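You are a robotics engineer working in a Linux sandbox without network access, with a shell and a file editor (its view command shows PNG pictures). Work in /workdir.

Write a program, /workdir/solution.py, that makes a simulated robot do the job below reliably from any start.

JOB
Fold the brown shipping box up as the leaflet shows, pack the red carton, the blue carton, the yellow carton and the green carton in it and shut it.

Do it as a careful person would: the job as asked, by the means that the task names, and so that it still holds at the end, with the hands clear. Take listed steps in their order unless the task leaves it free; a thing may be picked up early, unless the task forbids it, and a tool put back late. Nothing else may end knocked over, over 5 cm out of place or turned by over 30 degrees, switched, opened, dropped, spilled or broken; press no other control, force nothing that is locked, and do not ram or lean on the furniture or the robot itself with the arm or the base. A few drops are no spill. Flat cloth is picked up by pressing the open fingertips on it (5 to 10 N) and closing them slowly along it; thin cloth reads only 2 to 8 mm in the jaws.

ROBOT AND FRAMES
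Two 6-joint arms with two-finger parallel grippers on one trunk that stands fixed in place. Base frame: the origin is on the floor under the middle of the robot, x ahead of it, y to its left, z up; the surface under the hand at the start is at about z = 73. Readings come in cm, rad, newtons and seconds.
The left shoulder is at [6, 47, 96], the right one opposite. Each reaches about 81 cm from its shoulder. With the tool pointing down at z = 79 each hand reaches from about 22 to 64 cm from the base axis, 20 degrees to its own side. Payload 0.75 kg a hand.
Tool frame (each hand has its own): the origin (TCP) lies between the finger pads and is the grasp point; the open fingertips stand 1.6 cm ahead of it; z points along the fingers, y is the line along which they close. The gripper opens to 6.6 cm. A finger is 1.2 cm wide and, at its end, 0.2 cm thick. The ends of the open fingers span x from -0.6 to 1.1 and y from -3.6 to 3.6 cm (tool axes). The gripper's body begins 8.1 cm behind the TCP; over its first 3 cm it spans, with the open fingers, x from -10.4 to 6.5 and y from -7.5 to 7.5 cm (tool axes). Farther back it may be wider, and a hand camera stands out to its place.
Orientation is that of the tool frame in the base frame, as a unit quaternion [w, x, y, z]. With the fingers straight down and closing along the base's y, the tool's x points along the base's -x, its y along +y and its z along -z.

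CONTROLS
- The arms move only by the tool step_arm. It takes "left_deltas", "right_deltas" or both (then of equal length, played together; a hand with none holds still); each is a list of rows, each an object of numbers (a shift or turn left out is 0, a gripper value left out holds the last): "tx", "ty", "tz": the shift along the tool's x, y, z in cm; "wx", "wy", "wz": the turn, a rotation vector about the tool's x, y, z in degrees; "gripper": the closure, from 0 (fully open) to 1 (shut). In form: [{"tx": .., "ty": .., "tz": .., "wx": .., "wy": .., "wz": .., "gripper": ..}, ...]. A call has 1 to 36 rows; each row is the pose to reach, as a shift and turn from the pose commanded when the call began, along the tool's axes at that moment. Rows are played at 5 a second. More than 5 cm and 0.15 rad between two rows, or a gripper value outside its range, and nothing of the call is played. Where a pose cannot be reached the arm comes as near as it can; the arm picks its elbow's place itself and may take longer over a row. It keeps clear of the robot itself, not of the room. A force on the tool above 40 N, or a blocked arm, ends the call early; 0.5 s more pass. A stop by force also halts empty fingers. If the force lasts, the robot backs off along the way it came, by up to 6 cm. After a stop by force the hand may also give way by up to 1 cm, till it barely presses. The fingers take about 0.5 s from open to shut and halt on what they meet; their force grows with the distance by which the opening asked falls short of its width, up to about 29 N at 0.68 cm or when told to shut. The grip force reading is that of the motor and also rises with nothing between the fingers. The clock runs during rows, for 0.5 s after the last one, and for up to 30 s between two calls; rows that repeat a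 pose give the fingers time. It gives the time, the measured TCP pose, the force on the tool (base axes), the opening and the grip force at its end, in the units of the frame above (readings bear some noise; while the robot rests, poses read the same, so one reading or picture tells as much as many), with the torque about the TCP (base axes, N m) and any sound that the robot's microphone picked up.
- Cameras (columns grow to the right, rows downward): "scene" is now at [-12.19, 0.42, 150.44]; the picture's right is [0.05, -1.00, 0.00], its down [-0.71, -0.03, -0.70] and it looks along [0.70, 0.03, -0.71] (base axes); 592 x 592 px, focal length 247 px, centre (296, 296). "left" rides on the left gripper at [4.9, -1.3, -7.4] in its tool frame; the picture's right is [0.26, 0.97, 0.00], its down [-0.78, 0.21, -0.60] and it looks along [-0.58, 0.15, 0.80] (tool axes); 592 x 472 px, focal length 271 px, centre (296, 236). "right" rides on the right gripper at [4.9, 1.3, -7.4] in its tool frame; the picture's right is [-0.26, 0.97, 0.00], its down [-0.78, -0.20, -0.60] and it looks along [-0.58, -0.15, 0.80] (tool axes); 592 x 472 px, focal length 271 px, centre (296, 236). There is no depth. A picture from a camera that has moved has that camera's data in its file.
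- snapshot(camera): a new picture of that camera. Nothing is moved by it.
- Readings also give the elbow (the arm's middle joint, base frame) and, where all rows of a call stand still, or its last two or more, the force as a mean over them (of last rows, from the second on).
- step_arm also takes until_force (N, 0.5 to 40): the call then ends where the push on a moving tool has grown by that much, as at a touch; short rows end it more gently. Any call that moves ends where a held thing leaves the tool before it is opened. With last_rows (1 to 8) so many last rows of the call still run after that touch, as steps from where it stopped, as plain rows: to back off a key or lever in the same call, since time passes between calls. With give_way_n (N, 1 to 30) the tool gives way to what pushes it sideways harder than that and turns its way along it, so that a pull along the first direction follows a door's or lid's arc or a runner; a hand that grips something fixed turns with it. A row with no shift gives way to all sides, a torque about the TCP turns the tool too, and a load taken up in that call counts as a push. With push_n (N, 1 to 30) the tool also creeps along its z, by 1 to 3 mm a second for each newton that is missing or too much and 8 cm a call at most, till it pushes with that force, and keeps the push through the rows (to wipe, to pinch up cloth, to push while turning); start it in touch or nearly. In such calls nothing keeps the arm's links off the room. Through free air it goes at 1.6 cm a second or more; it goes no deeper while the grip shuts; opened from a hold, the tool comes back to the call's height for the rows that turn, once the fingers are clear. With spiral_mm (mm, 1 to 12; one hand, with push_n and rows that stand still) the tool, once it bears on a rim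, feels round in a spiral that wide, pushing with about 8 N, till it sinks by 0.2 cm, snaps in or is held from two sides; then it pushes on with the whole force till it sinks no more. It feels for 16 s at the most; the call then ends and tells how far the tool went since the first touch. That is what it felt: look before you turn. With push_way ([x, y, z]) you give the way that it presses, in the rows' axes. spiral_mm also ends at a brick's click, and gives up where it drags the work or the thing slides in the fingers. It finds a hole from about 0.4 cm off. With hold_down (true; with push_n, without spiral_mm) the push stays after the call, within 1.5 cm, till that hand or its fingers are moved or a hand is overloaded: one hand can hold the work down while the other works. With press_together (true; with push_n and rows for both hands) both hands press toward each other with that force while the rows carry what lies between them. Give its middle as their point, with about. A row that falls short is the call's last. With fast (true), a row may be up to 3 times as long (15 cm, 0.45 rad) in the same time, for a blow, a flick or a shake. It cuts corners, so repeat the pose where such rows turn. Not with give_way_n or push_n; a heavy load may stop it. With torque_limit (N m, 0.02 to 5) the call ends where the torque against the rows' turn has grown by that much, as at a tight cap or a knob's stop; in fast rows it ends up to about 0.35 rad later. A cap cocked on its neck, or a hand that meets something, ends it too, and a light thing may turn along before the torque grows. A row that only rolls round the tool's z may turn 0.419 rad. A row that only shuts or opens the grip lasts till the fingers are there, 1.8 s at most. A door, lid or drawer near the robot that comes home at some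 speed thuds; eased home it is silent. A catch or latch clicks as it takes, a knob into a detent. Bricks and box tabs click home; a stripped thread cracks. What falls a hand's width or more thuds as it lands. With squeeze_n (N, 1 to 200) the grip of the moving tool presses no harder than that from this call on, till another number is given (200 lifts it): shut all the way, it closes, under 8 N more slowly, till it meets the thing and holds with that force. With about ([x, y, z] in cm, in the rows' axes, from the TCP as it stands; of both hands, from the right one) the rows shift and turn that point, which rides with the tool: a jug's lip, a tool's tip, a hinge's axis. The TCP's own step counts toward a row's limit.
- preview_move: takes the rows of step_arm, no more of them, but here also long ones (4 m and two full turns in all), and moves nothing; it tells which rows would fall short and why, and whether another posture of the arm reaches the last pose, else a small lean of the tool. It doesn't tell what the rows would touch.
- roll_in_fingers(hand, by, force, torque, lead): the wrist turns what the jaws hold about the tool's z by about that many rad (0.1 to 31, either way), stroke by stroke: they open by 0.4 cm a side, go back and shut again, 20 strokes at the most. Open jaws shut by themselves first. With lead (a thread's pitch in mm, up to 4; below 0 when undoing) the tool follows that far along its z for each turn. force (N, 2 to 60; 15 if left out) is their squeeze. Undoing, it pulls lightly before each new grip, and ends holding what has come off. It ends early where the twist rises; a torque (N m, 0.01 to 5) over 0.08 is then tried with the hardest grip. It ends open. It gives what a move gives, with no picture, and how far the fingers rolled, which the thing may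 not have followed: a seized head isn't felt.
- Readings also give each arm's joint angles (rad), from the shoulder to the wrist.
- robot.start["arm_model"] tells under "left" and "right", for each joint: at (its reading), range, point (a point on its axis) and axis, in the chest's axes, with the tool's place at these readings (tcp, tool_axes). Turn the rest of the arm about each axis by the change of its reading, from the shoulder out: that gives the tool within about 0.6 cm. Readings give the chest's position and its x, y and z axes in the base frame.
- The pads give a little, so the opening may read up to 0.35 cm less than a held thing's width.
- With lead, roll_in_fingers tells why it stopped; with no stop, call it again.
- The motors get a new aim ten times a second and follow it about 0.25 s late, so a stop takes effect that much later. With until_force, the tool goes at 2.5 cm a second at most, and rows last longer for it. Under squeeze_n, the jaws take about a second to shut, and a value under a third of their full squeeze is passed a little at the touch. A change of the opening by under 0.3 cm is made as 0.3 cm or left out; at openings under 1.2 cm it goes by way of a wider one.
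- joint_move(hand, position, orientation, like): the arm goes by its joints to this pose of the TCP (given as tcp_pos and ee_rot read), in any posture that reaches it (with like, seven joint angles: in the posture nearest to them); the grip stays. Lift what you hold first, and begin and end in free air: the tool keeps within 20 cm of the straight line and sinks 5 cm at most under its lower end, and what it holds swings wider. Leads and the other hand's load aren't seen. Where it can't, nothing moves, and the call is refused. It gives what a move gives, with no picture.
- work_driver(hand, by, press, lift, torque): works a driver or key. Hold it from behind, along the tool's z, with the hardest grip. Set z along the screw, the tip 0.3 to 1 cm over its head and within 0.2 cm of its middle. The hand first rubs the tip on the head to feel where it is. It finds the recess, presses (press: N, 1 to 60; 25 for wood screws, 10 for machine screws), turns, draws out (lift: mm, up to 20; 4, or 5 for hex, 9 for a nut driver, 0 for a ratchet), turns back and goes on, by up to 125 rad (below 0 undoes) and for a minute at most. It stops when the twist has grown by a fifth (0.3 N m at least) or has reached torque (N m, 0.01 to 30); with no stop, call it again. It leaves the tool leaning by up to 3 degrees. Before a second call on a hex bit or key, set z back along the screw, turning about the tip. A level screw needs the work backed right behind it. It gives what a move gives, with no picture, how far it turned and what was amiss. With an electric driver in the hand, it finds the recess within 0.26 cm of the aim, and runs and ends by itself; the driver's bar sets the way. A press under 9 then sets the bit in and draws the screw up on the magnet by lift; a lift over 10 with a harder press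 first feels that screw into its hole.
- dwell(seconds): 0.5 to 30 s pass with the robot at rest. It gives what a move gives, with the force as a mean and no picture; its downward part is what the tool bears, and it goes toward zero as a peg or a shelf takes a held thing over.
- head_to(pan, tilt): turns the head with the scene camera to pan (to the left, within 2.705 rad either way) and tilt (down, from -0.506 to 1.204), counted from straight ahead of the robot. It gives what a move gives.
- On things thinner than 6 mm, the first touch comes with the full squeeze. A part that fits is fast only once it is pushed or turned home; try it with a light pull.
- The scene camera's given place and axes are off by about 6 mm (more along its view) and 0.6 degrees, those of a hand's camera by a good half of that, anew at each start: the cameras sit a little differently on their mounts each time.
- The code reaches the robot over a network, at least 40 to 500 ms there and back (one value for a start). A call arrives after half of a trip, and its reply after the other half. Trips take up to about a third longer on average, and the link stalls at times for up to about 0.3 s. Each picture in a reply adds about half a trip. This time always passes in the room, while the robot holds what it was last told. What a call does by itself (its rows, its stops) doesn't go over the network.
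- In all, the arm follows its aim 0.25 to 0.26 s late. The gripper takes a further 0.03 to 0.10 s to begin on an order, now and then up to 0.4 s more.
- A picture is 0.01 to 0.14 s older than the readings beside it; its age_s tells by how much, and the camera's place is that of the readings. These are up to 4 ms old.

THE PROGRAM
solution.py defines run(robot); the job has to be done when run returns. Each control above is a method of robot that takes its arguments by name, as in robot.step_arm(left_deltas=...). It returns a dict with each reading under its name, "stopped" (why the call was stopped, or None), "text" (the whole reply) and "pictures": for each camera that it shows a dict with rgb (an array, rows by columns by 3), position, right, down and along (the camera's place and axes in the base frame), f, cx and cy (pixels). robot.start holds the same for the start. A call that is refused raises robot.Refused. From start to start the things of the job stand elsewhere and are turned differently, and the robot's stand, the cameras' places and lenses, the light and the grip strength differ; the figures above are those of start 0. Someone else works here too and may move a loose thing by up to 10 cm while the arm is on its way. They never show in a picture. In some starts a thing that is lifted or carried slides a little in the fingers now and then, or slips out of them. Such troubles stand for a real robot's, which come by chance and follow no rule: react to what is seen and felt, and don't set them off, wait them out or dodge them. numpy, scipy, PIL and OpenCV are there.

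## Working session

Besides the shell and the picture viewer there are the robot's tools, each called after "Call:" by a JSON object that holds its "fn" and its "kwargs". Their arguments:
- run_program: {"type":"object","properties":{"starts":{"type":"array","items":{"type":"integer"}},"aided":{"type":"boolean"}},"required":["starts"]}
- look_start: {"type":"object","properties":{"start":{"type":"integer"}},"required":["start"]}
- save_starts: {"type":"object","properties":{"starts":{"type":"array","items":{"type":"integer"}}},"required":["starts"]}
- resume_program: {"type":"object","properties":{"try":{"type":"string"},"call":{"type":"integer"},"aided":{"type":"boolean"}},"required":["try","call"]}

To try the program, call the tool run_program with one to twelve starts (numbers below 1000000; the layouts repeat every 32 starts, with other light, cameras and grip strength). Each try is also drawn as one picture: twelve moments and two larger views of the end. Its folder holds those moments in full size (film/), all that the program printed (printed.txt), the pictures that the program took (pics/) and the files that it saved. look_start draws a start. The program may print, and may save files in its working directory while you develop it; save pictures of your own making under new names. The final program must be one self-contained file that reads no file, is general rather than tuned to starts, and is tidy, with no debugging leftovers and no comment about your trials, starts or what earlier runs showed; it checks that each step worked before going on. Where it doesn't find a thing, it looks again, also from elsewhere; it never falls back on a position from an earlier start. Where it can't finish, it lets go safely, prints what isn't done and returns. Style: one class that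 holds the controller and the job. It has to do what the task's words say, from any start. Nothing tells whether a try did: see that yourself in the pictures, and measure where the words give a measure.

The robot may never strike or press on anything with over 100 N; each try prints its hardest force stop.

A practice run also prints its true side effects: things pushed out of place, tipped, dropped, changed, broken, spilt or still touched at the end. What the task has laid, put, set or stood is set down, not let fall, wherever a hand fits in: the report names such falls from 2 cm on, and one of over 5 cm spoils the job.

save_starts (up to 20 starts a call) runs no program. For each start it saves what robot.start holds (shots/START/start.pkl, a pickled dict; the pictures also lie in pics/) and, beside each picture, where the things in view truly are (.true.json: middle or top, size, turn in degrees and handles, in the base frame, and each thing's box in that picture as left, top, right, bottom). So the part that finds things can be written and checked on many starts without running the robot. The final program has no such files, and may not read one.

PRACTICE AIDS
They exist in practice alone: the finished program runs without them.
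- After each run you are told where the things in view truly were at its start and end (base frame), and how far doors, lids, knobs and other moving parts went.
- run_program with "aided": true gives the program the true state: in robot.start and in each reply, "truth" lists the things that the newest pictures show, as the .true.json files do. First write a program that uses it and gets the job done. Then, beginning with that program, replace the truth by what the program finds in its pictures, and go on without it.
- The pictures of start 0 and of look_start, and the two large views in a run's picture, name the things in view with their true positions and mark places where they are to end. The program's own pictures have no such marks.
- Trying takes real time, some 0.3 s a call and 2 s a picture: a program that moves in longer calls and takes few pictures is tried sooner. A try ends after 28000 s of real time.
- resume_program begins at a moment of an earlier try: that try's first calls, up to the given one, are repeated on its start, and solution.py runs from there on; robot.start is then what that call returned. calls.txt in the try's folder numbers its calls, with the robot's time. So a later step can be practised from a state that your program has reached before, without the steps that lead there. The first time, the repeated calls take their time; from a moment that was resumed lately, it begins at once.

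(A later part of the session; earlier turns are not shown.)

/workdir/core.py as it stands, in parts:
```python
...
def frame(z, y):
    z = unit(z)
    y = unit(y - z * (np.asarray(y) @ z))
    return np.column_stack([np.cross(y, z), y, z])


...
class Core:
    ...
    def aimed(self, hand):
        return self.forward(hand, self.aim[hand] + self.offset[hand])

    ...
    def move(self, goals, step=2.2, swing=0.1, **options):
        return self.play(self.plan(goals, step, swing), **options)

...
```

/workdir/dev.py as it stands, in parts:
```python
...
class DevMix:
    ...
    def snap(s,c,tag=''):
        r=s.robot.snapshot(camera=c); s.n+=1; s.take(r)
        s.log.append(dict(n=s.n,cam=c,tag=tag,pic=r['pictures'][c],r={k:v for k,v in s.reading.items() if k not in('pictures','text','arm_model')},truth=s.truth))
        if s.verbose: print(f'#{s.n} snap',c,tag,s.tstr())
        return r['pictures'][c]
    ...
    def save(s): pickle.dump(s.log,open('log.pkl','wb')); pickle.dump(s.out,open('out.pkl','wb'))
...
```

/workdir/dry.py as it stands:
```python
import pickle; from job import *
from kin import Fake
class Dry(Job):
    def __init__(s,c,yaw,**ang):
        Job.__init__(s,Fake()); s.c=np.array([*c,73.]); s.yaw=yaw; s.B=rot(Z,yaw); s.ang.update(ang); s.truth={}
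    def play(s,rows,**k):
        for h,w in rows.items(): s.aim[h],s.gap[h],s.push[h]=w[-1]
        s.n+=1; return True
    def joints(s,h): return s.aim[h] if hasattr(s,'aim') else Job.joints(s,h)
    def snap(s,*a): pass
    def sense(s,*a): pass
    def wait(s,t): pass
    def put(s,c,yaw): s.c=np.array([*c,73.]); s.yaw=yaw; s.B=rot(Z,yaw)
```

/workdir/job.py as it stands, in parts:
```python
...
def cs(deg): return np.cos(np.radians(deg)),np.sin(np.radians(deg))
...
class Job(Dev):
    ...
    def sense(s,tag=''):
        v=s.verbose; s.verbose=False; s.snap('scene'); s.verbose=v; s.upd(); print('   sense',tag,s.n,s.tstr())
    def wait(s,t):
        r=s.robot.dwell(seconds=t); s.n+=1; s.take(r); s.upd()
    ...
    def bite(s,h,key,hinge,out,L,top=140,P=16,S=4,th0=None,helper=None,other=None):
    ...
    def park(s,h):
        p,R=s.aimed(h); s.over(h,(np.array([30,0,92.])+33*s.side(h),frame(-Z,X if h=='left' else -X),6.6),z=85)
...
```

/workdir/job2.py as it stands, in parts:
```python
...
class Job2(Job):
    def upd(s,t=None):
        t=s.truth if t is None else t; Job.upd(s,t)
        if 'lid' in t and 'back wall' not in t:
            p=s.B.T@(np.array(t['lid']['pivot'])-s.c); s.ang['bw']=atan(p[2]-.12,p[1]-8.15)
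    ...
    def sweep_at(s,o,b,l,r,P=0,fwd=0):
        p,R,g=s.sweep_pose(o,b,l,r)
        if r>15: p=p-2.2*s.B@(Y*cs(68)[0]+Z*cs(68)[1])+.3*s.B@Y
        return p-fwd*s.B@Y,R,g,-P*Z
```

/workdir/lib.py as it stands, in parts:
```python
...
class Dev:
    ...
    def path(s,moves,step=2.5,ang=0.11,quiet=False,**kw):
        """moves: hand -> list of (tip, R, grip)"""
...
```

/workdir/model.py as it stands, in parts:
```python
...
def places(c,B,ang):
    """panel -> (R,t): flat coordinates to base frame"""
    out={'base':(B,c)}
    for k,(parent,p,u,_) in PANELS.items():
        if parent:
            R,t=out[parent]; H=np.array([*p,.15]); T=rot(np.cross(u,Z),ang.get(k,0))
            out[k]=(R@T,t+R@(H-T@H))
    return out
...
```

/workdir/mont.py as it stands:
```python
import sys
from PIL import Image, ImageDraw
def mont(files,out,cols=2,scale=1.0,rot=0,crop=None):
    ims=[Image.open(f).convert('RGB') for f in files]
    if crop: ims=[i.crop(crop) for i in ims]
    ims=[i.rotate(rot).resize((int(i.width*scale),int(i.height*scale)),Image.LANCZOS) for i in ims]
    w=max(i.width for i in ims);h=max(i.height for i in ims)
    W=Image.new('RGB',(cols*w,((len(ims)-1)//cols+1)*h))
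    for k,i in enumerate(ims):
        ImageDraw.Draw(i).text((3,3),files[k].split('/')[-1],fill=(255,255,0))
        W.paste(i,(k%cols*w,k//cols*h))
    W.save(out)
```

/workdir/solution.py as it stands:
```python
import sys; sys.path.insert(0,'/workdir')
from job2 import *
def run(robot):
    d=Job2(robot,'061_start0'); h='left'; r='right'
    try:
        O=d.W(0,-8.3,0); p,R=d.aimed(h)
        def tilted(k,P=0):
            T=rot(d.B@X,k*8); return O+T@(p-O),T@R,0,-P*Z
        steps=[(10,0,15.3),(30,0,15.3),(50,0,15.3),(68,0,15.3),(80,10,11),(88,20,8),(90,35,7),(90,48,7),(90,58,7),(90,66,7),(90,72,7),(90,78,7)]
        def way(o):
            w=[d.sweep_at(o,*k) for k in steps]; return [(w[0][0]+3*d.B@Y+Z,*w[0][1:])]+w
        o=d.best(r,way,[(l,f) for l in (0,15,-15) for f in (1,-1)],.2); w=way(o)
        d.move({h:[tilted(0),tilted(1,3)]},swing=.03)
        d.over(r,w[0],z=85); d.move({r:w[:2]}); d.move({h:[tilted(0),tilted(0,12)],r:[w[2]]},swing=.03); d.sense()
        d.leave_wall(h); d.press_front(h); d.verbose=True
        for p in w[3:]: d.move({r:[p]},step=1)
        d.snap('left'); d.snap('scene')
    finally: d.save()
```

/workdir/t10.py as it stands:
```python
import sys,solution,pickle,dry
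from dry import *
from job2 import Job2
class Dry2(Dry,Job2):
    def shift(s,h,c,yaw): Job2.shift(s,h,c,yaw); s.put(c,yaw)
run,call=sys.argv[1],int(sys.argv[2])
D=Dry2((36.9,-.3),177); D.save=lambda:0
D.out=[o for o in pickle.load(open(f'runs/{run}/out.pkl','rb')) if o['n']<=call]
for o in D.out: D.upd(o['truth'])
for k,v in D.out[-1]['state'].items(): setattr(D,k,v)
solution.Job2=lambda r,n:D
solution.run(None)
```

Call:
{"fn": "resume_program", "kwargs": {"try": "061_start0", "call": 425, "aided": true}}

```text
start 0: the program ran to its end; ended at 922 s after 24 calls; force stops 0; side effects: spares parcel roll is still touched; spares parcel lid is still touched; spares parcel flap is still touched; picture: runs/062_start0/film.png
truly, at the start (base frame, cm): brown shipping box middle [43.1, 3.1, 73.1], turned 161.0 degrees; red carton middle [51.0, 33.5, 74.2], turned -124.0 degrees; brown shipping box inside top [43.1, 3.0, 73.3], turned 161.0 degrees; blue carton middle [40.9, 43.4, 74.2], turned 110.0 degrees; yellow carton middle [37.6, -35.3, 73.9], turned 110.0 degrees; green carton middle [61.9, -40.6, 74.1], turned -74.0 degrees; brown shipping box lid middle [36.3, -16.4, 73.1], turned to 0.0 degrees (shut 90.0, open 0.0); brown shipping box back wall middle [39.6, -6.9, 73.1], turned to -0.0 degrees (shut 90.0, open 0.0); brown shipping box left lid wing middle [46.6, -20.3, 73.1], turned to 0.0 degrees (shut 90.0, open 0.0); brown shipping box right front ear middle [35.3, 17.2, 73.1], turned to -0.0 degrees (shut 90.0, open 0.0); brown shipping box lid flap middle [33.1, -25.4, 73.1], turned to 0.0 degrees (shut 90.0, open 0.0); brown shipping box left back ear middle [51.0, -10.8, 73.1], turned to 0.0 degrees (shut 90.0, open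 0.0); brown shipping box right lid wing middle [25.8, -13.0, 73.1], turned to 0.0 degrees (shut 90.0, open 0.0); brown shipping box wall top middle [47.5, 15.7, 73.1], turned to -0.0 degrees (shut 90.0, open 0.0); brown shipping box front wall middle [46.6, 13.1, 73.1], turned to -0.0 degrees (shut 90.0, open 0.0); brown shipping box inner wall middle [48.4, 18.2, 73.1], turned to -0.0 degrees (shut 90.0, open 0.0)
truly, at the end (base frame, cm): brown shipping box middle [40.2, 4.5, 73.1], turned -177.0 degrees; red carton middle [51.0, 33.5, 74.2], turned -124.0 degrees; blue carton middle [40.9, 43.4, 74.2], turned 110.0 degrees; yellow carton middle [37.2, -36.9, 73.9], turned 113.0 degrees; brown shipping box wall top middle [39.7, 12.4, 78.0], turned to 82.5 degrees (shut 90.0, open 0.0); brown shipping box lid middle [40.3, 3.3, 81.3], turned to 63.4 degrees (shut 90.0, open 0.0); brown shipping box front wall middle [39.7, 12.7, 75.6], turned to 89.5 degrees (shut 90.0, open 0.0); brown shipping box lid flap middle [39.8, 11.6, 83.2], turned to 71.0 degrees (shut 90.0, open 0.0); brown shipping box back wall middle [40.7, -3.6, 75.6], turned to 90.6 degrees (shut 90.0, open 0.0); brown shipping box right lid wing middle [31.3, 3.9, 79.8], turned to 99.7 degrees (shut 90.0, open 0.0); brown shipping box right side middle [30.5, 4.0, 75.6], turned to 88.8 degrees (shut 90.0, open 0.0); box leaflet middle [74.5, -12.3, 86.3], turned -99.0 degrees
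truly, parts that move: brown shipping box lid turns from 90 (shut) to 0 (open) degrees: 0 at the start, -2 to 63.5 on the way, 63.4 at the end; brown shipping box back wall turns from 90 (shut) to 0 (open) degrees: -0 at the start, -0.1 to 90.6 on the way, 90.6 at the end; brown shipping box left lid wing turns from 90 (shut) to 0 (open) degrees: 0 at the start, 0 to 172 on the way, 100.2 at the end; brown shipping box right front ear turns from 90 (shut) to 0 (open) degrees: -0 at the start, -0 to -0 on the way, -0 at the end; brown shipping box lid flap turns from 90 (shut) to 0 (open) degrees: 0 at the start, 0 to 71.2 on the way, 71 at the end; brown shipping box left back ear turns from 90 (shut) to 0 (open) degrees: 0 at the start, 0 to 91.9 on the way, 91.9 at the end; brown shipping box right lid wing turns from 90 (shut) to 0 (open) degrees: 0 at the start, 0 to 172 on the way, 99.7 at the end; brown shipping box wall top turns from 90 (shut) to 0 (open) degrees: -0 at the start, -0 to 82.5 on the way, 82.5 at the end
   option (0, -1) [-0.7   0.23]
   sense  430 [40.0, 4.1, 73.2] -177.0 t0 sR=89 sL=89 beR=88 beL=91 fw=90 wt=80 iw=101 lid=2 flap=71 wR=100 wL=100
   sense  433 [40.0, 4.3, 73.2] -177.0 t0 sR=89 sL=89 beL=91 fw=90 wt=78 iw=101 bw=28 lid=2 flap=71 wR=100 wL=100
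   option (45, 1) [0.58]
#438 R[ 0.02 21.05 13.27] e[0.02 0.01 0.18] F[ 2.  1. -4.] w0.0/23 | [40.0, 4.4, 73.2] -177.0 t0 sR=89 sL=89 beL=91 fw=90 wt=79 iw=100 bw=44 lid=5 flap=71 wR=100 wL=100
#439 R[ 0.08 15.76 16.7 ] e[ 0.08 -0.    0.2 ] F[ 1.  1. -3.] w0.0/22 | [40.0, 4.4, 73.2] -177.0 t1 sR=89 sL=89 beL=91 fw=90 wt=79 iw=100 bw=59 lid=8 flap=71 wR=100 wL=100
#440 R[-0.05  9.65 16.07] e[-0.05  0.01  0.2 ] F[4. 5. 1.] w0.0/22 | [40.0, 4.4, 73.2] -177.0 t0 sR=89 sL=89 beR=89 fw=90 wt=80 iw=99 bw=79 lid=8 flap=71 wR=100 wL=100
#441 R[-0.    6.47 12.9 ] e[-0.    0.    0.14] F[5. 6. 2.] w0.0/23 | [40.0, 4.4, 73.2] -177.0 t0 sR=89 sL=89 beR=90 fw=90 wt=80 iw=99 bw=90 lid=11 flap=71 wR=100 wL=100
#442 R[-0.12  4.7  11.32] e[-0.12  0.03  0.27] F[4. 6. 2.] w0.0/23 | [40.0, 4.4, 73.2] -177.0 t0 sR=89 beR=90 beL=91 fw=90 wt=80 iw=99 bw=90 lid=28 flap=71 wR=100 wL=100
#443 R[-0.18  3.51 10.5 ] e[-0.18  0.12  0.38] F[4. 6. 4.] w0.0/22 | [40.0, 4.4, 73.2] -177.0 t0 sR=89 beR=90 beL=91 fw=90 wt=80 iw=99 bw=90 lid=39 flap=71 wR=100 wL=100
#444 R[-0.14  2.51  9.48] e[-0.14 -0.04  0.27] F[5. 8. 3.] w0.0/23 | [40.0, 4.4, 73.2] -177.0 t0 sR=89 beR=90 beL=91 fw=90 wt=80 iw=99 bw=90 lid=50 flap=71 wR=100 wL=100
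#445 R[-0.11  1.97  8.73] e[-0.11 -0.05  0.34] F[5. 6. 4.] w0.0/23 | [40.0, 4.4, 73.1] -177.0 t0 sR=89 beR=90 beL=91 fw=90 wt=80 iw=99 bw=90 lid=58 flap=71 wR=100 wL=100
#446 R[-0.2   1.64  8.17] e[-0.2  -0.05  0.44] F[ 7. 11.  6.] w0.0/22 | [40.1, 4.4, 73.1] -177.0 t0 sR=89 beR=90 beL=91 fw=90 wt=80 iw=99 bw=91 lid=63 flap=71 wR=100 wL=100
#447 R[-0.4   1.39  8.17] e[-0.4  -0.05  1.13] F[ 9. 16. 13.] w0.0/23 | [40.2, 4.5, 73.1] -177.0 t0 sL=89 beR=91 beL=91 fw=90 wt=82 iw=97 bw=91 lid=64 flap=71 wR=100 wL=100
#448 snap left  [40.2, 4.5, 73.1] -177.0 t0 sL=89 beR=91 beL=91 fw=90 wt=82 iw=97 bw=91 lid=64 flap=71 wR=100 wL=100
#449 snap scene  [40.2, 4.5, 73.1] -177.0 t0 sL=89 beR=92 beL=92 fw=90 wt=82 iw=97 bw=91 lid=63 flap=71 wR=100 wL=100
```

```bash
cd /workdir
python3 - <<'E'
s=open('/workdir/solution.py').read()
s=s.replace("        O=d.W(0,-8.3,0)","        d.bite(r,'flap',(0,28.25),Y,3.95,top=168); d.park(r); d.sense()\n        O=d.W(0,-8.3,0)")
s=s.replace("(90,72,7),(90,78,7)]","(90,72,7),(90,78,7),(90,84,7),(90,90,7),(90,94,7)]")
s=s.replace("        for p in w[3:]: d.move({r:[p]},step=1)\n","        for k,p in enumerate(w[3:]):\n            d.move({r:[p]},step=1)\n            if k==5: q,R=d.aimed(h); d.move({h:[(q,R),(q+Z-3*d.B@Y,R)]})\n        d.move({r:[(p[0]+6*Z,p[1])]}); d.wait(5); d.park(r)\n")
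open('/workdir/solution.py','w').write(s)
E
python3 t10.py 061_start0 425
```

```text
   option (12, 42) [0.22]
bite 71 a=4.5 71:71/0/0.9/a4.9 83:71/0/1.2/a5.1 95:71/0/1.4/a5.2 108:71/0/1.8/a5.3 120:71/0/2.4/a5.5 132:71/0/3.2/a5.7 144:71/0/3.9/a6.0 157:71/0/4.6/a6.3 169:71/0/5.5/a6.6 held 70.9
   option (0, -1) [-0.7   0.2  -0.41  0.19 -0.47  0.08]
   option (45, 1) [0.58]
```

Call:
{"fn": "resume_program", "kwargs": {"try": "061_start0", "call": 425, "aided": true}}

```text
start 0: the program ran to its end; ended at 977 s after 51 calls; force stops 1, the hardest at 46 N; side effects: none; picture: runs/063_start0/film.png
truly, at the start (base frame, cm): brown shipping box middle [43.1, 3.1, 73.1], turned 161.0 degrees; red carton middle [51.0, 33.5, 74.2], turned -124.0 degrees; brown shipping box inside top [43.1, 3.0, 73.3], turned 161.0 degrees; blue carton middle [40.9, 43.4, 74.2], turned 110.0 degrees; yellow carton middle [37.6, -35.3, 73.9], turned 110.0 degrees; green carton middle [61.9, -40.6, 74.1], turned -74.0 degrees; brown shipping box lid middle [36.3, -16.4, 73.1], turned to 0.0 degrees (shut 90.0, open 0.0); brown shipping box back wall middle [39.6, -6.9, 73.1], turned to -0.0 degrees (shut 90.0, open 0.0); brown shipping box left lid wing middle [46.6, -20.3, 73.1], turned to 0.0 degrees (shut 90.0, open 0.0); brown shipping box right front ear middle [35.3, 17.2, 73.1], turned to -0.0 degrees (shut 90.0, open 0.0); brown shipping box lid flap middle [33.1, -25.4, 73.1], turned to 0.0 degrees (shut 90.0, open 0.0); brown shipping box left back ear middle [51.0, -10.8, 73.1], turned to 0.0 degrees (shut 90.0, open 0.0); brown shipping box right lid wing middle [25.8, -13.0, 73.1], turned to 0.0 degrees (shut 90.0, open 0.0); brown shipping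 box wall top middle [47.5, 15.7, 73.1], turned to -0.0 degrees (shut 90.0, open 0.0); brown shipping box front wall middle [46.6, 13.1, 73.1], turned to -0.0 degrees (shut 90.0, open 0.0); brown shipping box inner wall middle [48.4, 18.2, 73.1], turned to -0.0 degrees (shut 90.0, open 0.0)
truly, at the end (base frame, cm): brown shipping box middle [39.4, 14.3, 73.1], turned -177.0 degrees; brown shipping box inside top [39.4, 14.1, 73.3], turned -177.0 degrees; blue carton middle [40.9, 43.4, 74.2], turned 110.0 degrees; yellow carton middle [37.2, -36.9, 73.9], turned 113.0 degrees; green carton middle [61.9, -40.6, 74.1], turned -74.0 degrees; brown shipping box wall top middle [39.0, 22.1, 78.0], turned to 80.6 degrees (shut 90.0, open 0.0); brown shipping box inner wall middle [39.0, 21.7, 75.7], turned to 98.4 degrees (shut 90.0, open 0.0); brown shipping box front wall middle [39.0, 22.4, 75.6], turned to 89.5 degrees (shut 90.0, open 0.0); brown shipping box left side middle [49.1, 14.8, 75.6], turned to 88.8 degrees (shut 90.0, open 0.0); brown shipping box right side middle [29.7, 13.7, 75.6], turned to 88.8 degrees (shut 90.0, open 0.0); brown shipping box back wall middle [40.0, 4.6, 75.0], turned to 49.5 degrees (shut 90.0, open 0.0); brown shipping box left back ear middle [46.9, 6.9, 75.6], turned to 90.5 degrees (shut 90.0, open 0.0); brown shipping box right back ear middle [32.9, 6.0, 75.6], turned to 88.2 degrees (shut 90.0, open 0.0); brown shipping box lid middle [40.1, 2.8, 84.5], turned to 39.2 degrees (shut 90.0, open 0.0); brown shipping box right lid wing middle [31.1, 4.1, 84.8], turned to 99.6 degrees (shut 90.0, open 0.0); brown shipping box lid flap middle [40.0, 4.6, 92.1], turned to 91.7 degrees (shut 90.0, open 0.0)
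truly, parts that move: brown shipping box lid turns from 90 (shut) to 0 (open) degrees: 0 at the start, -1.4 to 73.8 on the way, 39.2 at the end; brown shipping box back wall turns from 90 (shut) to 0 (open) degrees: -0 at the start, -0 to 90.5 on the way, 49.5 at the end; brown shipping box left lid wing turns from 90 (shut) to 0 (open) degrees: 0 at the start, 0 to 100.3 on the way, 100.2 at the end; brown shipping box right front ear turns from 90 (shut) to 0 (open) degrees: -0 at the start, -0 to -0 on the way, -0 at the end; brown shipping box lid flap turns from 90 (shut) to 0 (open) degrees: 0 at the start, 0 to 169.4 on the way, 91.7 at the end; brown shipping box left back ear turns from 90 (shut) to 0 (open) degrees: 0 at the start, 0 to 90.6 on the way, 90.5 at the end; brown shipping box right lid wing turns from 90 (shut) to 0 (open) degrees: 0 at the start, 0 to 99.8 on the way, 99.6 at the end; brown shipping box wall top turns from 90 (shut) to 0 (open) degrees: -0 at the start, -0 to 80.7 on the way, 80.6 at the end
9 beR=90 fw=90 wt=81 iw=98 bw=90 lid=9 flap=92 wR=100 wL=100
#461 R[-0.08  4.89 11.17] e[0.01 0.02 0.11] F[4. 7. 3.] w0.0/22 | [40.0, 4.7, 73.2] -177.0 t1 sR=89 beR=90 beL=91 fw=90 wt=81 iw=98 bw=90 lid=27 flap=92 wR=100 wL=100
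#462 R[-0.08  3.54 10.17] e[ 0.01 -0.05  0.05] F[4. 7. 2.] w0.0/23 | [40.0, 4.7, 73.2] -177.0 t0 sR=89 beR=90 beL=91 fw=90 wt=81 iw=98 bw=90 lid=41 flap=92 wR=100 wL=100
#463 L[  0.1  -10.21   6.74] e[0.1  0.17 0.22] F[-4.  3. -4.] w4.9/0 | [39.9, 5.3, 73.1] -177.0 t0 sR=89 beR=90 beL=91 fw=90 wt=81 iw=98 bw=90 lid=38 flap=92 wR=100 wL=100
#464 R[-0.02  2.47  9.64] e[ 0.07 -0.29  0.43] F[5. 5. 4.] w0.0/23 | [39.9, 5.6, 73.1] -177.0 t0 sR=89 beR=90 beL=91 fw=90 wt=81 iw=98 bw=90 lid=45 flap=92 wR=100 wL=100
#465 R[-0.03  1.89  8.92] e[ 0.06 -0.34  0.53] F[4. 4. 4.] w0.0/22 | [39.9, 5.8, 73.1] -177.0 t0 sR=89 beR=90 beL=91 fw=90 wt=81 iw=98 bw=90 lid=52 flap=92 wR=100 wL=100
#466 R[0.03 1.48 8.11] e[ 0.12 -0.42  0.38] F[4. 3. 5.] w0.0/22 | [39.9, 5.8, 73.1] -177.0 t0 sR=89 beR=90 beL=90 fw=90 wt=81 iw=98 bw=90 lid=60 flap=92 wR=100 wL=100
#467 R[-0.05  1.19  7.49] e[ 0.04 -0.46  0.45] F[5. 4. 4.] w0.0/23 | [39.9, 5.8, 73.1] -177.0 t0 sR=89 beR=90 beL=90 fw=90 wt=81 iw=98 bw=90 lid=67 flap=92 wR=100 wL=100
#468 R[0.04 1.   6.74] e[ 0.12 -0.46  0.41] F[5. 4. 4.] w0.0/23 | [39.9, 5.8, 73.1] -177.0 t0 sR=89 beR=90 beL=90 fw=90 wt=81 iw=98 bw=90 lid=74 flap=92 wR=100 wL=100
#469 R[-0.23  0.69  6.75] e[-0.14 -0.67  1.15] F[5. 5. 8.] w0.0/22 | [40.1, 6.1, 73.1] -177.0 t0 sR=89 beR=90 beL=90 fw=90 wt=81 iw=98 bw=90 lid=74 flap=92 wR=100 wL=100
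#470 R[-0.29  0.5   6.74] e[-0.2  -0.83  1.63] F[ 5.  7. 12.] w0.0/22 | [40.2, 6.3, 73.1] -177.0 t0 sR=89 beR=90 beL=90 fw=90 wt=81 iw=98 bw=90 lid=74 flap=93 wR=100 wL=100
#471 R[ 0.1   0.99 10.72] e[ 0.19 -0.34 -0.39] F[ 1.  1. -3.] w0.0/23 | [39.4, 14.0, 73.1] -177.0 t0 sR=89 sL=89 beR=88 fw=90 wt=81 iw=98 bw=55 lid=41 flap=92 wR=100 wL=100
#473 R[-0.01 10.43 11.63] e[ 0.19 -0.32 -0.37] F[ 1. -0. -3.] w0.0/23 | [39.4, 14.0, 73.1] -177.0 t0 sR=89 sL=89 beR=88 fw=90 wt=81 iw=98 bw=54 lid=41 flap=92 wR=100 wL=100
#474 R[11.77 46.33 18.85] e[-0.08 -0.12 -0.15] F[-5. -3. -1.] w6.6/0 | [39.4, 14.3, 73.1] -177.0 t0 sR=89 sL=89 beR=88 beL=90 fw=90 wt=81 iw=98 bw=50 lid=39 wR=100 wL=100
#475 snap left  [39.4, 14.3, 73.1] -177.0 t0 sR=89 sL=89 beR=88 beL=90 fw=90 wt=81 iw=98 bw=50 lid=39 wR=100 wL=100
#476 snap scene  [39.4, 14.3, 73.1] -177.0 t0 sR=89 sL=89 beR=88 beL=90 fw=90 wt=81 iw=98 bw=50 lid=39 wL=100
```

```bash
cd /workdir && grep -n '!!' runs/063_start0/printed.txt | cut -c1-250; head -3 runs/063_start0/printed.txt | cut -c1-250; cat > solution.py <<'E'
import sys; sys.path.insert(0,'/workdir')
from job2 import *
def run(robot):
    d=Job2(robot,'063_start0'); h='left'; r='right'
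    try:
        d.verbose=True; p,R=d.aimed(r)
        for dy,dz in ((.5,0),(1.0,-.2),(1,-.7),(.8,-1.2),(.6,-1.7),(.3,-2.2),(0,-2.6),(-.3,-3.2),(-.3,-4)): d.move({r:[(p+d.B@[0,dy,dz],R)]},step=.5)
        d.snap('left'); d.snap('scene')
        for dy,dz in ((0,-2),(.3,-1)): d.move({r:[(p+d.B@[0,dy,dz],R)]},step=.5)
        d.wait(5); d.sense()
    finally: d.save()
E
python3 t10.py 063_start0 467
```

```text
3:  !! 440 stopped in row 2 (right hand): the force on the tool passed its limit at 46 N (the reading []
   option (12, 42) [0.22]
bite 71 a=4.5 71:83/1/-0.7/a4.6 83:94/0/-0.5/a4.6 95:104/0/-0.4/a4.7 108:112/0/-0.1/a4.7 120:128/0/-0.4/a4.8 132:143/0/-0.6/a4.7 144:159/0/-1.0/a4.6 157:169/0/-1.0/a4.5 169:92/0/-1.1/a4.6 held 92.0
  !! 440 stopped in row 2 (right hand): the force on the tool passed its limit at 46 N (the reading []
```

Call:
{"fn": "resume_program", "kwargs": {"try": "063_start0", "call": 467, "aided": true}}

```text
start 0: the program ran to its end; ended at 982 s after 15 calls; force stops 1, the hardest at 46 N; side effects: spares parcel lid is still touched; picture: runs/064_start0/film.png
truly, at the start (base frame, cm): brown shipping box middle [43.1, 3.1, 73.1], turned 161.0 degrees; red carton middle [51.0, 33.5, 74.2], turned -124.0 degrees; brown shipping box inside top [43.1, 3.0, 73.3], turned 161.0 degrees; blue carton middle [40.9, 43.4, 74.2], turned 110.0 degrees; yellow carton middle [37.6, -35.3, 73.9], turned 110.0 degrees; green carton middle [61.9, -40.6, 74.1], turned -74.0 degrees; brown shipping box lid middle [36.3, -16.4, 73.1], turned to 0.0 degrees (shut 90.0, open 0.0); brown shipping box back wall middle [39.6, -6.9, 73.1], turned to -0.0 degrees (shut 90.0, open 0.0); brown shipping box left lid wing middle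 [46.6, -20.3, 73.1], turned to 0.0 degrees (shut 90.0, open 0.0); brown shipping box right front ear middle [35.3, 17.2, 73.1], turned to -0.0 degrees (shut 90.0, open 0.0); brown shipping box lid flap middle [33.1, -25.4, 73.1], turned to 0.0 degrees (shut 90.0, open 0.0); brown shipping box left back ear middle [51.0, -10.8, 73.1], turned to 0.0 degrees (shut 90.0, open 0.0); brown shipping box right lid wing middle [25.8, -13.0, 73.1], turned to 0.0 degrees (shut 90.0, open 0.0); brown shipping box wall top middle [47.5, 15.7, 73.1], turned to -0.0 degrees (shut 90.0, open 0.0); brown shipping box front wall middle [46.6, 13.1, 73.1], turned to -0.0 degrees (shut 90.0, open 0.0); brown shipping box inner wall middle [48.4, 18.2, 73.1], turned to -0.0 degrees (shut 90.0, open 0.0)
truly, at the end (base frame, cm): red carton middle [51.0, 33.5, 74.2], turned -124.0 degrees; brown shipping box inside top [40.5, 6.8, 73.3], turned -177.0 degrees; blue carton middle [40.9, 43.4, 74.2], turned 110.0 degrees; yellow carton middle [37.2, -36.9, 73.9], turned 113.0 degrees; brown shipping box lid flap middle [40.2, 13.8, 79.5], turned to 92.0 degrees (shut 90.0, open 0.0); brown shipping box wall top middle [40.1, 14.8, 78.0], turned to 80.6 degrees (shut 90.0, open 0.0); brown shipping box lid middle [40.6, 6.0, 79.7], turned to 80.6 degrees (shut 90.0, open 0.0); brown shipping box back wall middle [41.0, -1.3, 75.6], turned to 86.2 degrees (shut 90.0, open 0.0); brown shipping box inner wall middle [40.1, 14.4, 75.7], turned to 98.5 degrees (shut 90.0, open 0.0); brown shipping box front wall middle [40.1, 15.2, 75.6], turned to 89.5 degrees (shut 90.0, open 0.0); brown shipping box right lid wing middle [31.7, 6.2, 78.0], turned to 99.6 degrees (shut 90.0, open 0.0); brown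 shipping box left lid wing middle [49.4, 7.1, 78.0], turned to 100.1 degrees (shut 90.0, open 0.0); brown shipping box right side middle [30.9, 6.5, 75.6], turned to 89.5 degrees (shut 90.0, open 0.0); brown shipping box left side middle [50.2, 7.5, 75.6], turned to 89.5 degrees (shut 90.0, open 0.0); box leaflet middle [74.5, -12.3, 86.3], turned -99.0 degrees
truly, parts that move: brown shipping box lid turns from 90 (shut) to 0 (open) degrees: 0 at the start, -1.4 to 92.6 on the way, 80.6 at the end; brown shipping box back wall turns from 90 (shut) to 0 (open) degrees: -0 at the start, -0 to 90.6 on the way, 86.2 at the end; brown shipping box left lid wing turns from 90 (shut) to 0 (open) degrees: 0 at the start, 0 to 100.3 on the way, 100.1 at the end; brown shipping box right front ear turns from 90 (shut) to 0 (open) degrees: -0 at the start, -0 to -0 on the way, -0 at the end; brown shipping box lid flap turns from 90 (shut) to 0 (open) degrees: 0 at the start, 0 to 169.4 on the way, 92 at the end; brown shipping box left back ear turns from 90 (shut) to 0 (open) degrees: 0 at the start, 0 to 91.2 on the way, 89.3 at the end; brown shipping box right lid wing turns from 90 (shut) to 0 (open) degrees: 0 at the start, 0 to 99.8 on the way, 99.6 at the end; brown shipping box wall top turns from 90 (shut) to 0 (open) degrees: -0 at the start, -0 to 80.7 on the way, 80.6 at the end
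#468 R[-0.1   2.85  7.14] e[ 0.04 -0.5   0.1 ] F[-5. -5. -2.] w0.0/23 | [39.9, 5.7, 73.1] -177.0 t0 sR=89 beR=90 beL=90 fw=90 wt=81 iw=98 bw=90 lid=69 flap=92 wR=100 wL=100
#469 R[-0.18  3.41  7.17] e[-0.04 -0.44  0.33] F[-5. -5.  0.] w0.0/23 | [40.0, 5.7, 73.1] -177.0 t0 sR=89 beR=90 beL=90 fw=90 wt=81 iw=98 bw=89 lid=68 flap=92 wR=100 wL=100
#470 R[-0.06  3.48  6.73] e[ 0.07 -0.37  0.39] F[ 1. -0.  4.] w0.0/23 | [39.9, 5.7, 73.1] -177.0 t0 sR=89 beR=90 beL=90 fw=90 wt=81 iw=98 bw=89 lid=72 flap=92 wR=100 wL=100
#471 R[-0.18  3.22  6.44] e[-0.05 -0.43  0.6 ] F[5. 6. 8.] w0.0/23 | [40.1, 5.9, 73.1] -177.0 t0 sR=89 beR=90 beL=90 fw=90 wt=81 iw=98 bw=90 lid=74 flap=92 wR=100 wL=100
#472 R[-0.41  2.79  6.5 ] e[-0.28 -0.66  1.16] F[ 5.  7. 10.] w0.0/22 | [40.2, 6.3, 73.1] -177.0 t0 sR=89 beR=90 beL=90 fw=90 wt=81 iw=98 bw=90 lid=74 flap=93 wR=100 wL=100
#473 R[-0.56  2.45  6.43] e[-0.43 -0.7   1.59] F[ 5.  7. 13.] w0.0/23 | [40.4, 6.7, 73.1] -177.0 t0 sR=89 beR=90 beL=90 fw=90 wt=81 iw=98 bw=90 lid=74 flap=94 wR=100 wL=100
#474 R[-0.7   2.19  6.32] e[-0.56 -0.66  1.88] F[ 6. 12. 15.] w0.0/23 | [40.5, 6.9, 73.1] -177.0 t0 sR=89 beR=90 beL=91 fw=90 wt=81 iw=98 bw=91 lid=74 flap=95 wR=100 wL=100
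#475 R[-1.    1.92  6.34] e[-0.86 -0.62  2.5 ] F[ 8. 16. 20.] w0.0/23 | [40.7, 7.2, 73.1] -177.0 t0 sR=89 beR=90 beL=91 fw=90 wt=81 iw=98 bw=91 lid=74 flap=96 wR=100 wL=100
#476 R[-0.75  1.85  4.85] e[-0.61 -0.7   1.81] F[ 4.  6. 13.] w0.0/23 | [40.5, 7.0, 73.1] -177.0 t0 sR=90 beR=90 beL=91 fw=90 wt=81 iw=98 bw=91 lid=92 flap=97 wR=100 wL=100
#477 snap left  [40.5, 7.1, 73.1] -177.0 t0 sR=90 beR=90 beL=91 fw=90 wt=81 iw=98 bw=91 lid=92 flap=97 wR=100 wL=100
#478 snap scene  [40.5, 7.1, 73.1] -177.0 t0 sR=90 beR=90 beL=91 fw=90 wt=81 iw=98 bw=91 lid=92 flap=97 wR=100 wL=100
#479 R[-0.16  2.47  5.04] e[-0.02 -0.38 -0.  ] F[-5. -5. -1.] w0.0/23 | [40.5, 7.1, 73.1] -177.0 t0 sR=90 beR=90 beL=90 fw=90 wt=81 iw=98 bw=89 lid=93 flap=92 wR=100 wL=100
#480 R[-0.1   2.92  5.97] e[ 0.04 -0.23 -0.07] F[-5. -6. -3.] w0.0/23 | [40.5, 7.0, 73.1] -177.0 t0 sR=90 beR=89 beL=89 fw=90 wt=81 iw=98 bw=86 lid=82 flap=92 wR=100 wL=100
   sense  482 [40.5, 7.0, 73.1] -177.0 t0 sR=90 beR=89 beL=89 fw=90 wt=81 iw=98 bw=86 lid=81 flap=92 wR=100 wL=100
```

```bash
cd /workdir
cat >> job2.py <<'E'
    def on_flap(s,o,l,f,rho=2.3,off=.15,g=5):
        c,sn=cs(o[0]); R=frame(s.B@(-Z*c+Y*sn),s.B@X*o[1]); T,t=places(s.c,s.B,dict(bw=90,lid=l,flap=f))['flap']
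        return T@np.array([0,28.25+rho,.15-off])+t-.6*s.B@(Y*c+Z*sn),R,g
E
cat > solution.py <<'E'
import sys; sys.path.insert(0,'/workdir')
from job2 import *
def run(robot):
    d=Job2(robot,'062_start0'); h='left'; r='right'
    try:
        d.verbose=True; o=(0,-1); a=(45,1); lid=lambda l,**k:d.sweep_at(o,90,l,7,**k)
        q,R=d.aimed(h); d.move({h:[(q,R),(q+Z-3*d.B@Y,R),d.on_flap(a,70,71,off=2.5)]}); d.upd()
        d.move({r:[lid(60),lid(70)]},step=1); d.upd()
        d.move({h:[d.on_flap(a,70,71,off=.6)]},step=.6)
        for f in (80,90,100,108): d.move({h:[d.on_flap(a,70,f)],r:[lid(70,fwd=.3*(f-71)/30)]},step=.4)
        d.snap(h)
        for l in (74,78): d.move({h:[d.on_flap(a,l,108)],r:[lid(l+2,fwd=.3)]},step=.4)
        d.move({h:[d.on_flap(a,76,108,off=2.5)]},step=.6); d.upd()
        for l in (86,94,104): d.move({r:[lid(l)]},step=.4)
        p=lid(90); d.move({r:[p,(p[0]+6*Z,p[1])]}); d.park(r); d.park(h); d.sense(); d.wait(30); d.sense(); d.wait(30); d.sense()
    finally: d.save()
E
python3 t10.py 062_start0 444
```

```text
(no output)
```

Call:
{"fn": "resume_program", "kwargs": {"try": "062_start0", "call": 444, "aided": true}}

```text
start 0: the program ran to its end; ended at 1016 s after 23 calls; force stops 0; side effects: none; picture: runs/065_start0/film.png
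truly, at the start (base frame, cm): brown shipping box middle [43.1, 3.1, 73.1], turned 161.0 degrees; red carton middle [51.0, 33.5, 74.2], turned -124.0 degrees; brown shipping box inside top [43.1, 3.0, 73.3], turned 161.0 degrees; blue carton middle [40.9, 43.4, 74.2], turned 110.0 degrees; yellow carton middle [37.6, -35.3, 73.9], turned 110.0 degrees; green carton middle [61.9, -40.6, 74.1], turned -74.0 degrees; brown shipping box lid middle [36.3, -16.4, 73.1], turned to 0.0 degrees (shut 90.0, open 0.0); brown shipping box back wall middle [39.6, -6.9, 73.1], turned to -0.0 degrees (shut 90.0, open 0.0); brown shipping box left lid wing middle [46.6, -20.3, 73.1], turned to 0.0 degrees (shut 90.0, open 0.0); brown shipping box right front ear middle [35.3, 17.2, 73.1], turned to -0.0 degrees (shut 90.0, open 0.0); brown shipping box lid flap middle [33.1, -25.4, 73.1], turned to 0.0 degrees (shut 90.0, open 0.0); brown shipping box left back ear middle [51.0, -10.8, 73.1], turned to 0.0 degrees (shut 90.0, open 0.0); brown shipping box right lid wing middle [25.8, -13.0, 73.1], turned to 0.0 degrees (shut 90.0, open 0.0); brown shipping box wall top middle [47.5, 15.7, 73.1], turned to -0.0 degrees (shut 90.0, open 0.0); brown shipping box front wall middle [46.6, 13.1, 73.1], turned to -0.0 degrees (shut 90.0, open 0.0); brown shipping box inner wall middle [48.4, 18.2, 73.1], turned to -0.0 degrees (shut 90.0, open 0.0)
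truly, at the end (base frame, cm): brown shipping box middle [39.7, 14.7, 73.1], turned -177.0 degrees; red carton middle [51.0, 33.5, 74.2], turned -124.0 degrees; brown shipping box inside top [39.7, 14.5, 73.3], turned -177.0 degrees; blue carton middle [40.9, 43.4, 74.2], turned 110.0 degrees; yellow carton middle [37.2, -36.9, 73.9], turned 113.0 degrees; green carton middle [61.9, -40.6, 74.1], turned -74.0 degrees; brown shipping box wall top middle [39.3, 22.5, 78.0], turned to 79.8 degrees (shut 90.0, open 0.0); brown shipping box front wall middle [39.3, 22.8, 75.6], turned to 89.5 degrees (shut 90.0, open 0.0); brown shipping box inner wall middle [39.3, 22.1, 75.7], turned to 99.2 degrees (shut 90.0, open 0.0); brown shipping box right side middle [30.0, 14.1, 75.6], turned to 88.8 degrees (shut 90.0, open 0.0); brown shipping box right lid wing middle [31.4, 4.4, 84.9], turned to 99.7 degrees (shut 90.0, open 0.0); brown shipping box lid flap middle [40.3, 4.7, 92.8], turned to 71.7 degrees (shut 90.0, open 0.0); brown shipping box left side middle [49.4, 15.2, 75.6], turned to 88.8 degrees (shut 90.0, open 0.0); brown shipping box right back ear middle [33.2, 6.4, 75.6], turned to 88.2 degrees (shut 90.0, open 0.0); brown shipping box lid middle [40.4, 3.1, 84.5], turned to 38.0 degrees (shut 90.0, open 0.0); brown shipping box back wall middle [40.3, 5.0, 75.0], turned to 49.8 degrees (shut 90.0, open 0.0)
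truly, parts that move: brown shipping box lid turns from 90 (shut) to 0 (open) degrees: 0 at the start, -1.4 to 67.6 on the way, 38 at the end; brown shipping box back wall turns from 90 (shut) to 0 (open) degrees: -0 at the start, -0 to 90.6 on the way, 49.8 at the end; brown shipping box left lid wing turns from 90 (shut) to 0 (open) degrees: 0 at the start, 0 to 100.3 on the way, 100.2 at the end; brown shipping box right front ear turns from 90 (shut) to 0 (open) degrees: -0 at the start, -0 to -0 on the way, -0 at the end; brown shipping box lid flap turns from 90 (shut) to 0 (open) degrees: 0 at the start, 0 to 115.5 on the way, 71.7 at the end; brown shipping box left back ear turns from 90 (shut) to 0 (open) degrees: 0 at the start, 0 to 90.6 on the way, 90.6 at the end; brown shipping box right lid wing turns from 90 (shut) to 0 (open) degrees: 0 at the start, 0 to 99.8 on the way, 99.7 at the end; brown shipping box wall top turns from 90 (shut) to 0 (open) degrees: -0 at the start, -0 to 79.9 on the way, 79.8 at the end
01 -0.18  0.06] F[ 3. -5.  1.] w5.0/0 R[-0.36  1.41  8.62] e[-0.36 -0.02  0.66] F[4. 8. 5.] w0.0/23 | [40.4, 6.3, 73.1] -178.0 t0 sR=89 beR=90 beL=91 fw=90 wt=80 iw=99 bw=90 lid=58 flap=111 wR=100 wL=100
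#452 snap left  [40.4, 6.3, 73.1] -178.0 t0 sR=89 beR=90 beL=91 fw=90 wt=80 iw=99 bw=90 lid=58 flap=112 wR=100 wL=100
#453 L[-0.05 -7.11  6.52] e[-0.05 -0.05  0.08] F[-2. -1. -0.] w5.0/0 R[-0.49  1.09  8.23] e[-0.49 -0.13  0.96] F[4. 8. 6.] w0.0/22 | [40.4, 6.4, 73.1] -178.0 t0 sR=89 beR=90 beL=91 fw=90 wt=80 iw=99 bw=90 lid=62 flap=116 wR=100 wL=100
#454 L[ 0.02 -7.33  5.53] e[ 0.02 -0.18  0.13] F[-0. -2.  2.] w5.0/0 R[-0.34  0.82  7.7 ] e[-0.34 -0.25  0.9 ] F[3. 4. 6.] w0.0/22 | [40.4, 6.4, 73.1] -178.0 t0 sR=89 beR=90 beL=91 fw=90 wt=80 iw=99 bw=90 lid=67 flap=115 wR=100 wL=100
#455 L[ 0.07 -9.37  5.78] e[0.07 0.09 0.02] F[-4.  1. -5.] w5.0/0 | [40.3, 6.4, 73.1] -177.0 t0 sR=89 beR=90 beL=91 fw=90 wt=80 iw=99 bw=90 lid=68 flap=85 wR=100 wL=100
#456 R[-0.36  0.83  7.67] e[-0.36 -0.39  1.59] F[ 7.  9. 11.] w0.0/23 | [40.5, 7.3, 73.1] -176.0 t0 sR=89 beR=90 beL=91 fw=90 wt=80 iw=99 bw=90 lid=67 flap=94 wR=100 wL=100
#457 R[-0.57  0.36  7.73] e[-0.57 -0.76  2.62] F[ 7. 10. 18.] w0.0/23 | [40.6, 7.8, 73.1] -176.0 t0 sR=89 beR=90 beL=91 fw=90 wt=80 iw=99 bw=91 lid=67 flap=100 wR=100 wL=100
#458 R[-0.66  0.    7.72] e[-0.66 -1.2   3.83] F[ 8. 11. 22.] w0.0/22 | [40.7, 8.2, 73.1] -175.0 t0 sR=89 beR=90 beL=91 fw=90 wt=80 iw=99 bw=91 lid=66 flap=104 wR=100 wL=100
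#459 R[ 0.11  1.   11.35] e[ 0.11 -0.15 -0.25] F[ 1.  2. -2.] w0.0/23 | [39.8, 14.3, 73.1] -177.0 t0 sR=89 sL=89 beR=88 fw=90 wt=80 iw=99 bw=61 lid=43 flap=72 wR=100 wL=100
#460 R[12.19 38.68 19.31] e[-0.16 -0.13  0.31] F[-4. -3. -0.] w6.6/0 | [39.7, 14.7, 73.1] -177.0 t0 sR=89 sL=89 beR=88 beL=91 fw=90 wt=80 iw=99 bw=50 lid=38 wR=100 wL=100
#461 L[ 0.1  -8.62 12.17] e[ 0.02 -0.05  0.17] F[-0. -0. -3.] w5.0/0 | [39.7, 14.7, 73.1] -177.0 t0 sR=89 sL=89 beL=91 fw=90 wt=80 iw=99 bw=50 lid=38 flap=72 wR=100 wL=100
#462 L[  9.01 -27.12  19.36] e[ 0.11 -0.02  0.36] F[-5.  2. -1.] w6.6/0 | [39.7, 14.7, 73.1] -177.0 t0 sR=89 sL=89 beR=88 fw=90 wt=80 iw=99 bw=50 lid=38 flap=72 wR=100 wL=100
   sense  463 [39.7, 14.7, 73.1] -177.0 t0 sR=89 sL=89 beR=88 fw=90 wt=80 iw=99 lid=38 flap=72 wR=100 wL=100
   sense  465 [39.7, 14.7, 73.1] -177.0 t0 sR=89 sL=89 beR=88 fw=90 wt=80 iw=99 lid=38 flap=72 wR=100 wL=100
   sense  467 [39.7, 14.7, 73.1] -177.0 t0 sR=89 sL=89 beR=88 fw=90 wt=80 iw=99 lid=38 flap=72 wR=100 wL=100
```

```bash
cd /workdir && head -9 runs/065_start0/printed.txt | cut -c1-260; python3 -c "
from mont import mont
import glob
f=sorted(glob.glob('runs/065_start0/pics/*left.png')); print(f)
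mont(f[-1:],'pics/m.png',1,1)"
```

```text
#445 L[ 0.11 -9.88  9.83] e[0.11 0.16 0.29] F[ 1.  0. -4.] w5.0/0 | [40.0, 4.8, 73.1] -177.0 t0 sR=89 beR=90 beL=91 fw=90 wt=80 iw=99 bw=90 lid=49 flap=71 wR=100 wL=100
#446 R[-0.27  1.64  8.83] e[-0.27 -0.15  0.88] F[5. 7. 7.] w0.0/23 | [40.1, 5.5, 73.1] -178.0 t0 sR=89 beR=90 beL=91 fw=90 wt=80 iw=99 bw=90 lid=57 flap=70 wR=100 wL=100
#447 L[ 0.18 -8.4   8.69] e[0.17 0.16 0.35] F[ 3. -3.  2.] w5.0/0 | [40.2, 5.5, 73.1] -178.0 t0 sR=89 beR=90 beL=91 fw=90 wt=80 iw=99 bw=90 lid=59 flap=75 wR=100 wL=100
#448 L[ 0.04 -8.01  8.  ] e[ 0.04 -0.08  0.16] F[ 2. -5.  2.] w5.0/0 R[-0.28  1.72  8.51] e[-0.28  0.02  0.55] F[5. 8. 6.] w0.0/23 | [40.3, 6.0, 73.1] -178.0 t0 sR=89 beR=90 beL=91 fw=90 wt=80 iw=99 bw=90 lid=59 flap=91 wR=100 wL=100
#449 L[-0.01 -7.72  7.8 ] e[-0.01 -0.14  0.15] F[ 3. -5.  1.] w5.0/0 R[-0.29  1.59  8.58] e[-0.29 -0.01  0.63] F[5. 7. 5.] w0.0/23 | [40.3, 6.1, 73.1] -178.0 t0 sR=89 beR=90 beL=91 fw=90 wt=80 iw=99 bw=90 lid=58 flap=99 wR=100 wL=100
#450 L[ 0.01 -7.29  7.6 ] e[ 0.01 -0.09  0.09] F[ 3. -6.  1.] w5.0/0 R[-0.32  1.44  8.56] e[-0.32 -0.06  0.6 ] F[6. 8. 5.] w0.0/23 | [40.4, 6.3, 73.1] -178.0 t0 sR=89 beR=90 beL=91 fw=90 wt=80 iw=99 bw=90 lid=58 flap=106 wR=100 wL=100
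#451 L[-0.   -7.06  7.53] e[-0.01 -0.18  0.06] F[ 3. -5.  1.] w5.0/0 R[-0.36  1.41  8.62] e[-0.36 -0.02  0.66] F[4. 8. 5.] w0.0/23 | [40.4, 6.3, 73.1] -178.0 t0 sR=89 beR=90 beL=91 fw=90 wt=80 iw=99 bw=90 lid=58 flap=111 wR=100 wL=100
#452 snap left  [40.4, 6.3, 73.1] -178.0 t0 sR=89 beR=90 beL=91 fw=90 wt=80 iw=99 bw=90 lid=58 flap=112 wR=100 wL=100
#453 L[-0.05 -7.11  6.52] e[-0.05 -0.05  0.08] F[-2. -1. -0.] w5.0/0 R[-0.49  1.09  8.23] e[-0.49 -0.13  0.96] F[4. 8. 6.] w0.0/22 | [40.4, 6.4, 73.1] -178.0 t0 sR=89 beR=90 beL=91 fw=90 wt=80 iw=99 bw=90 lid=62 flap=116 wR=100 wL=100
['runs/065_start0/pics/528_left.png']
```

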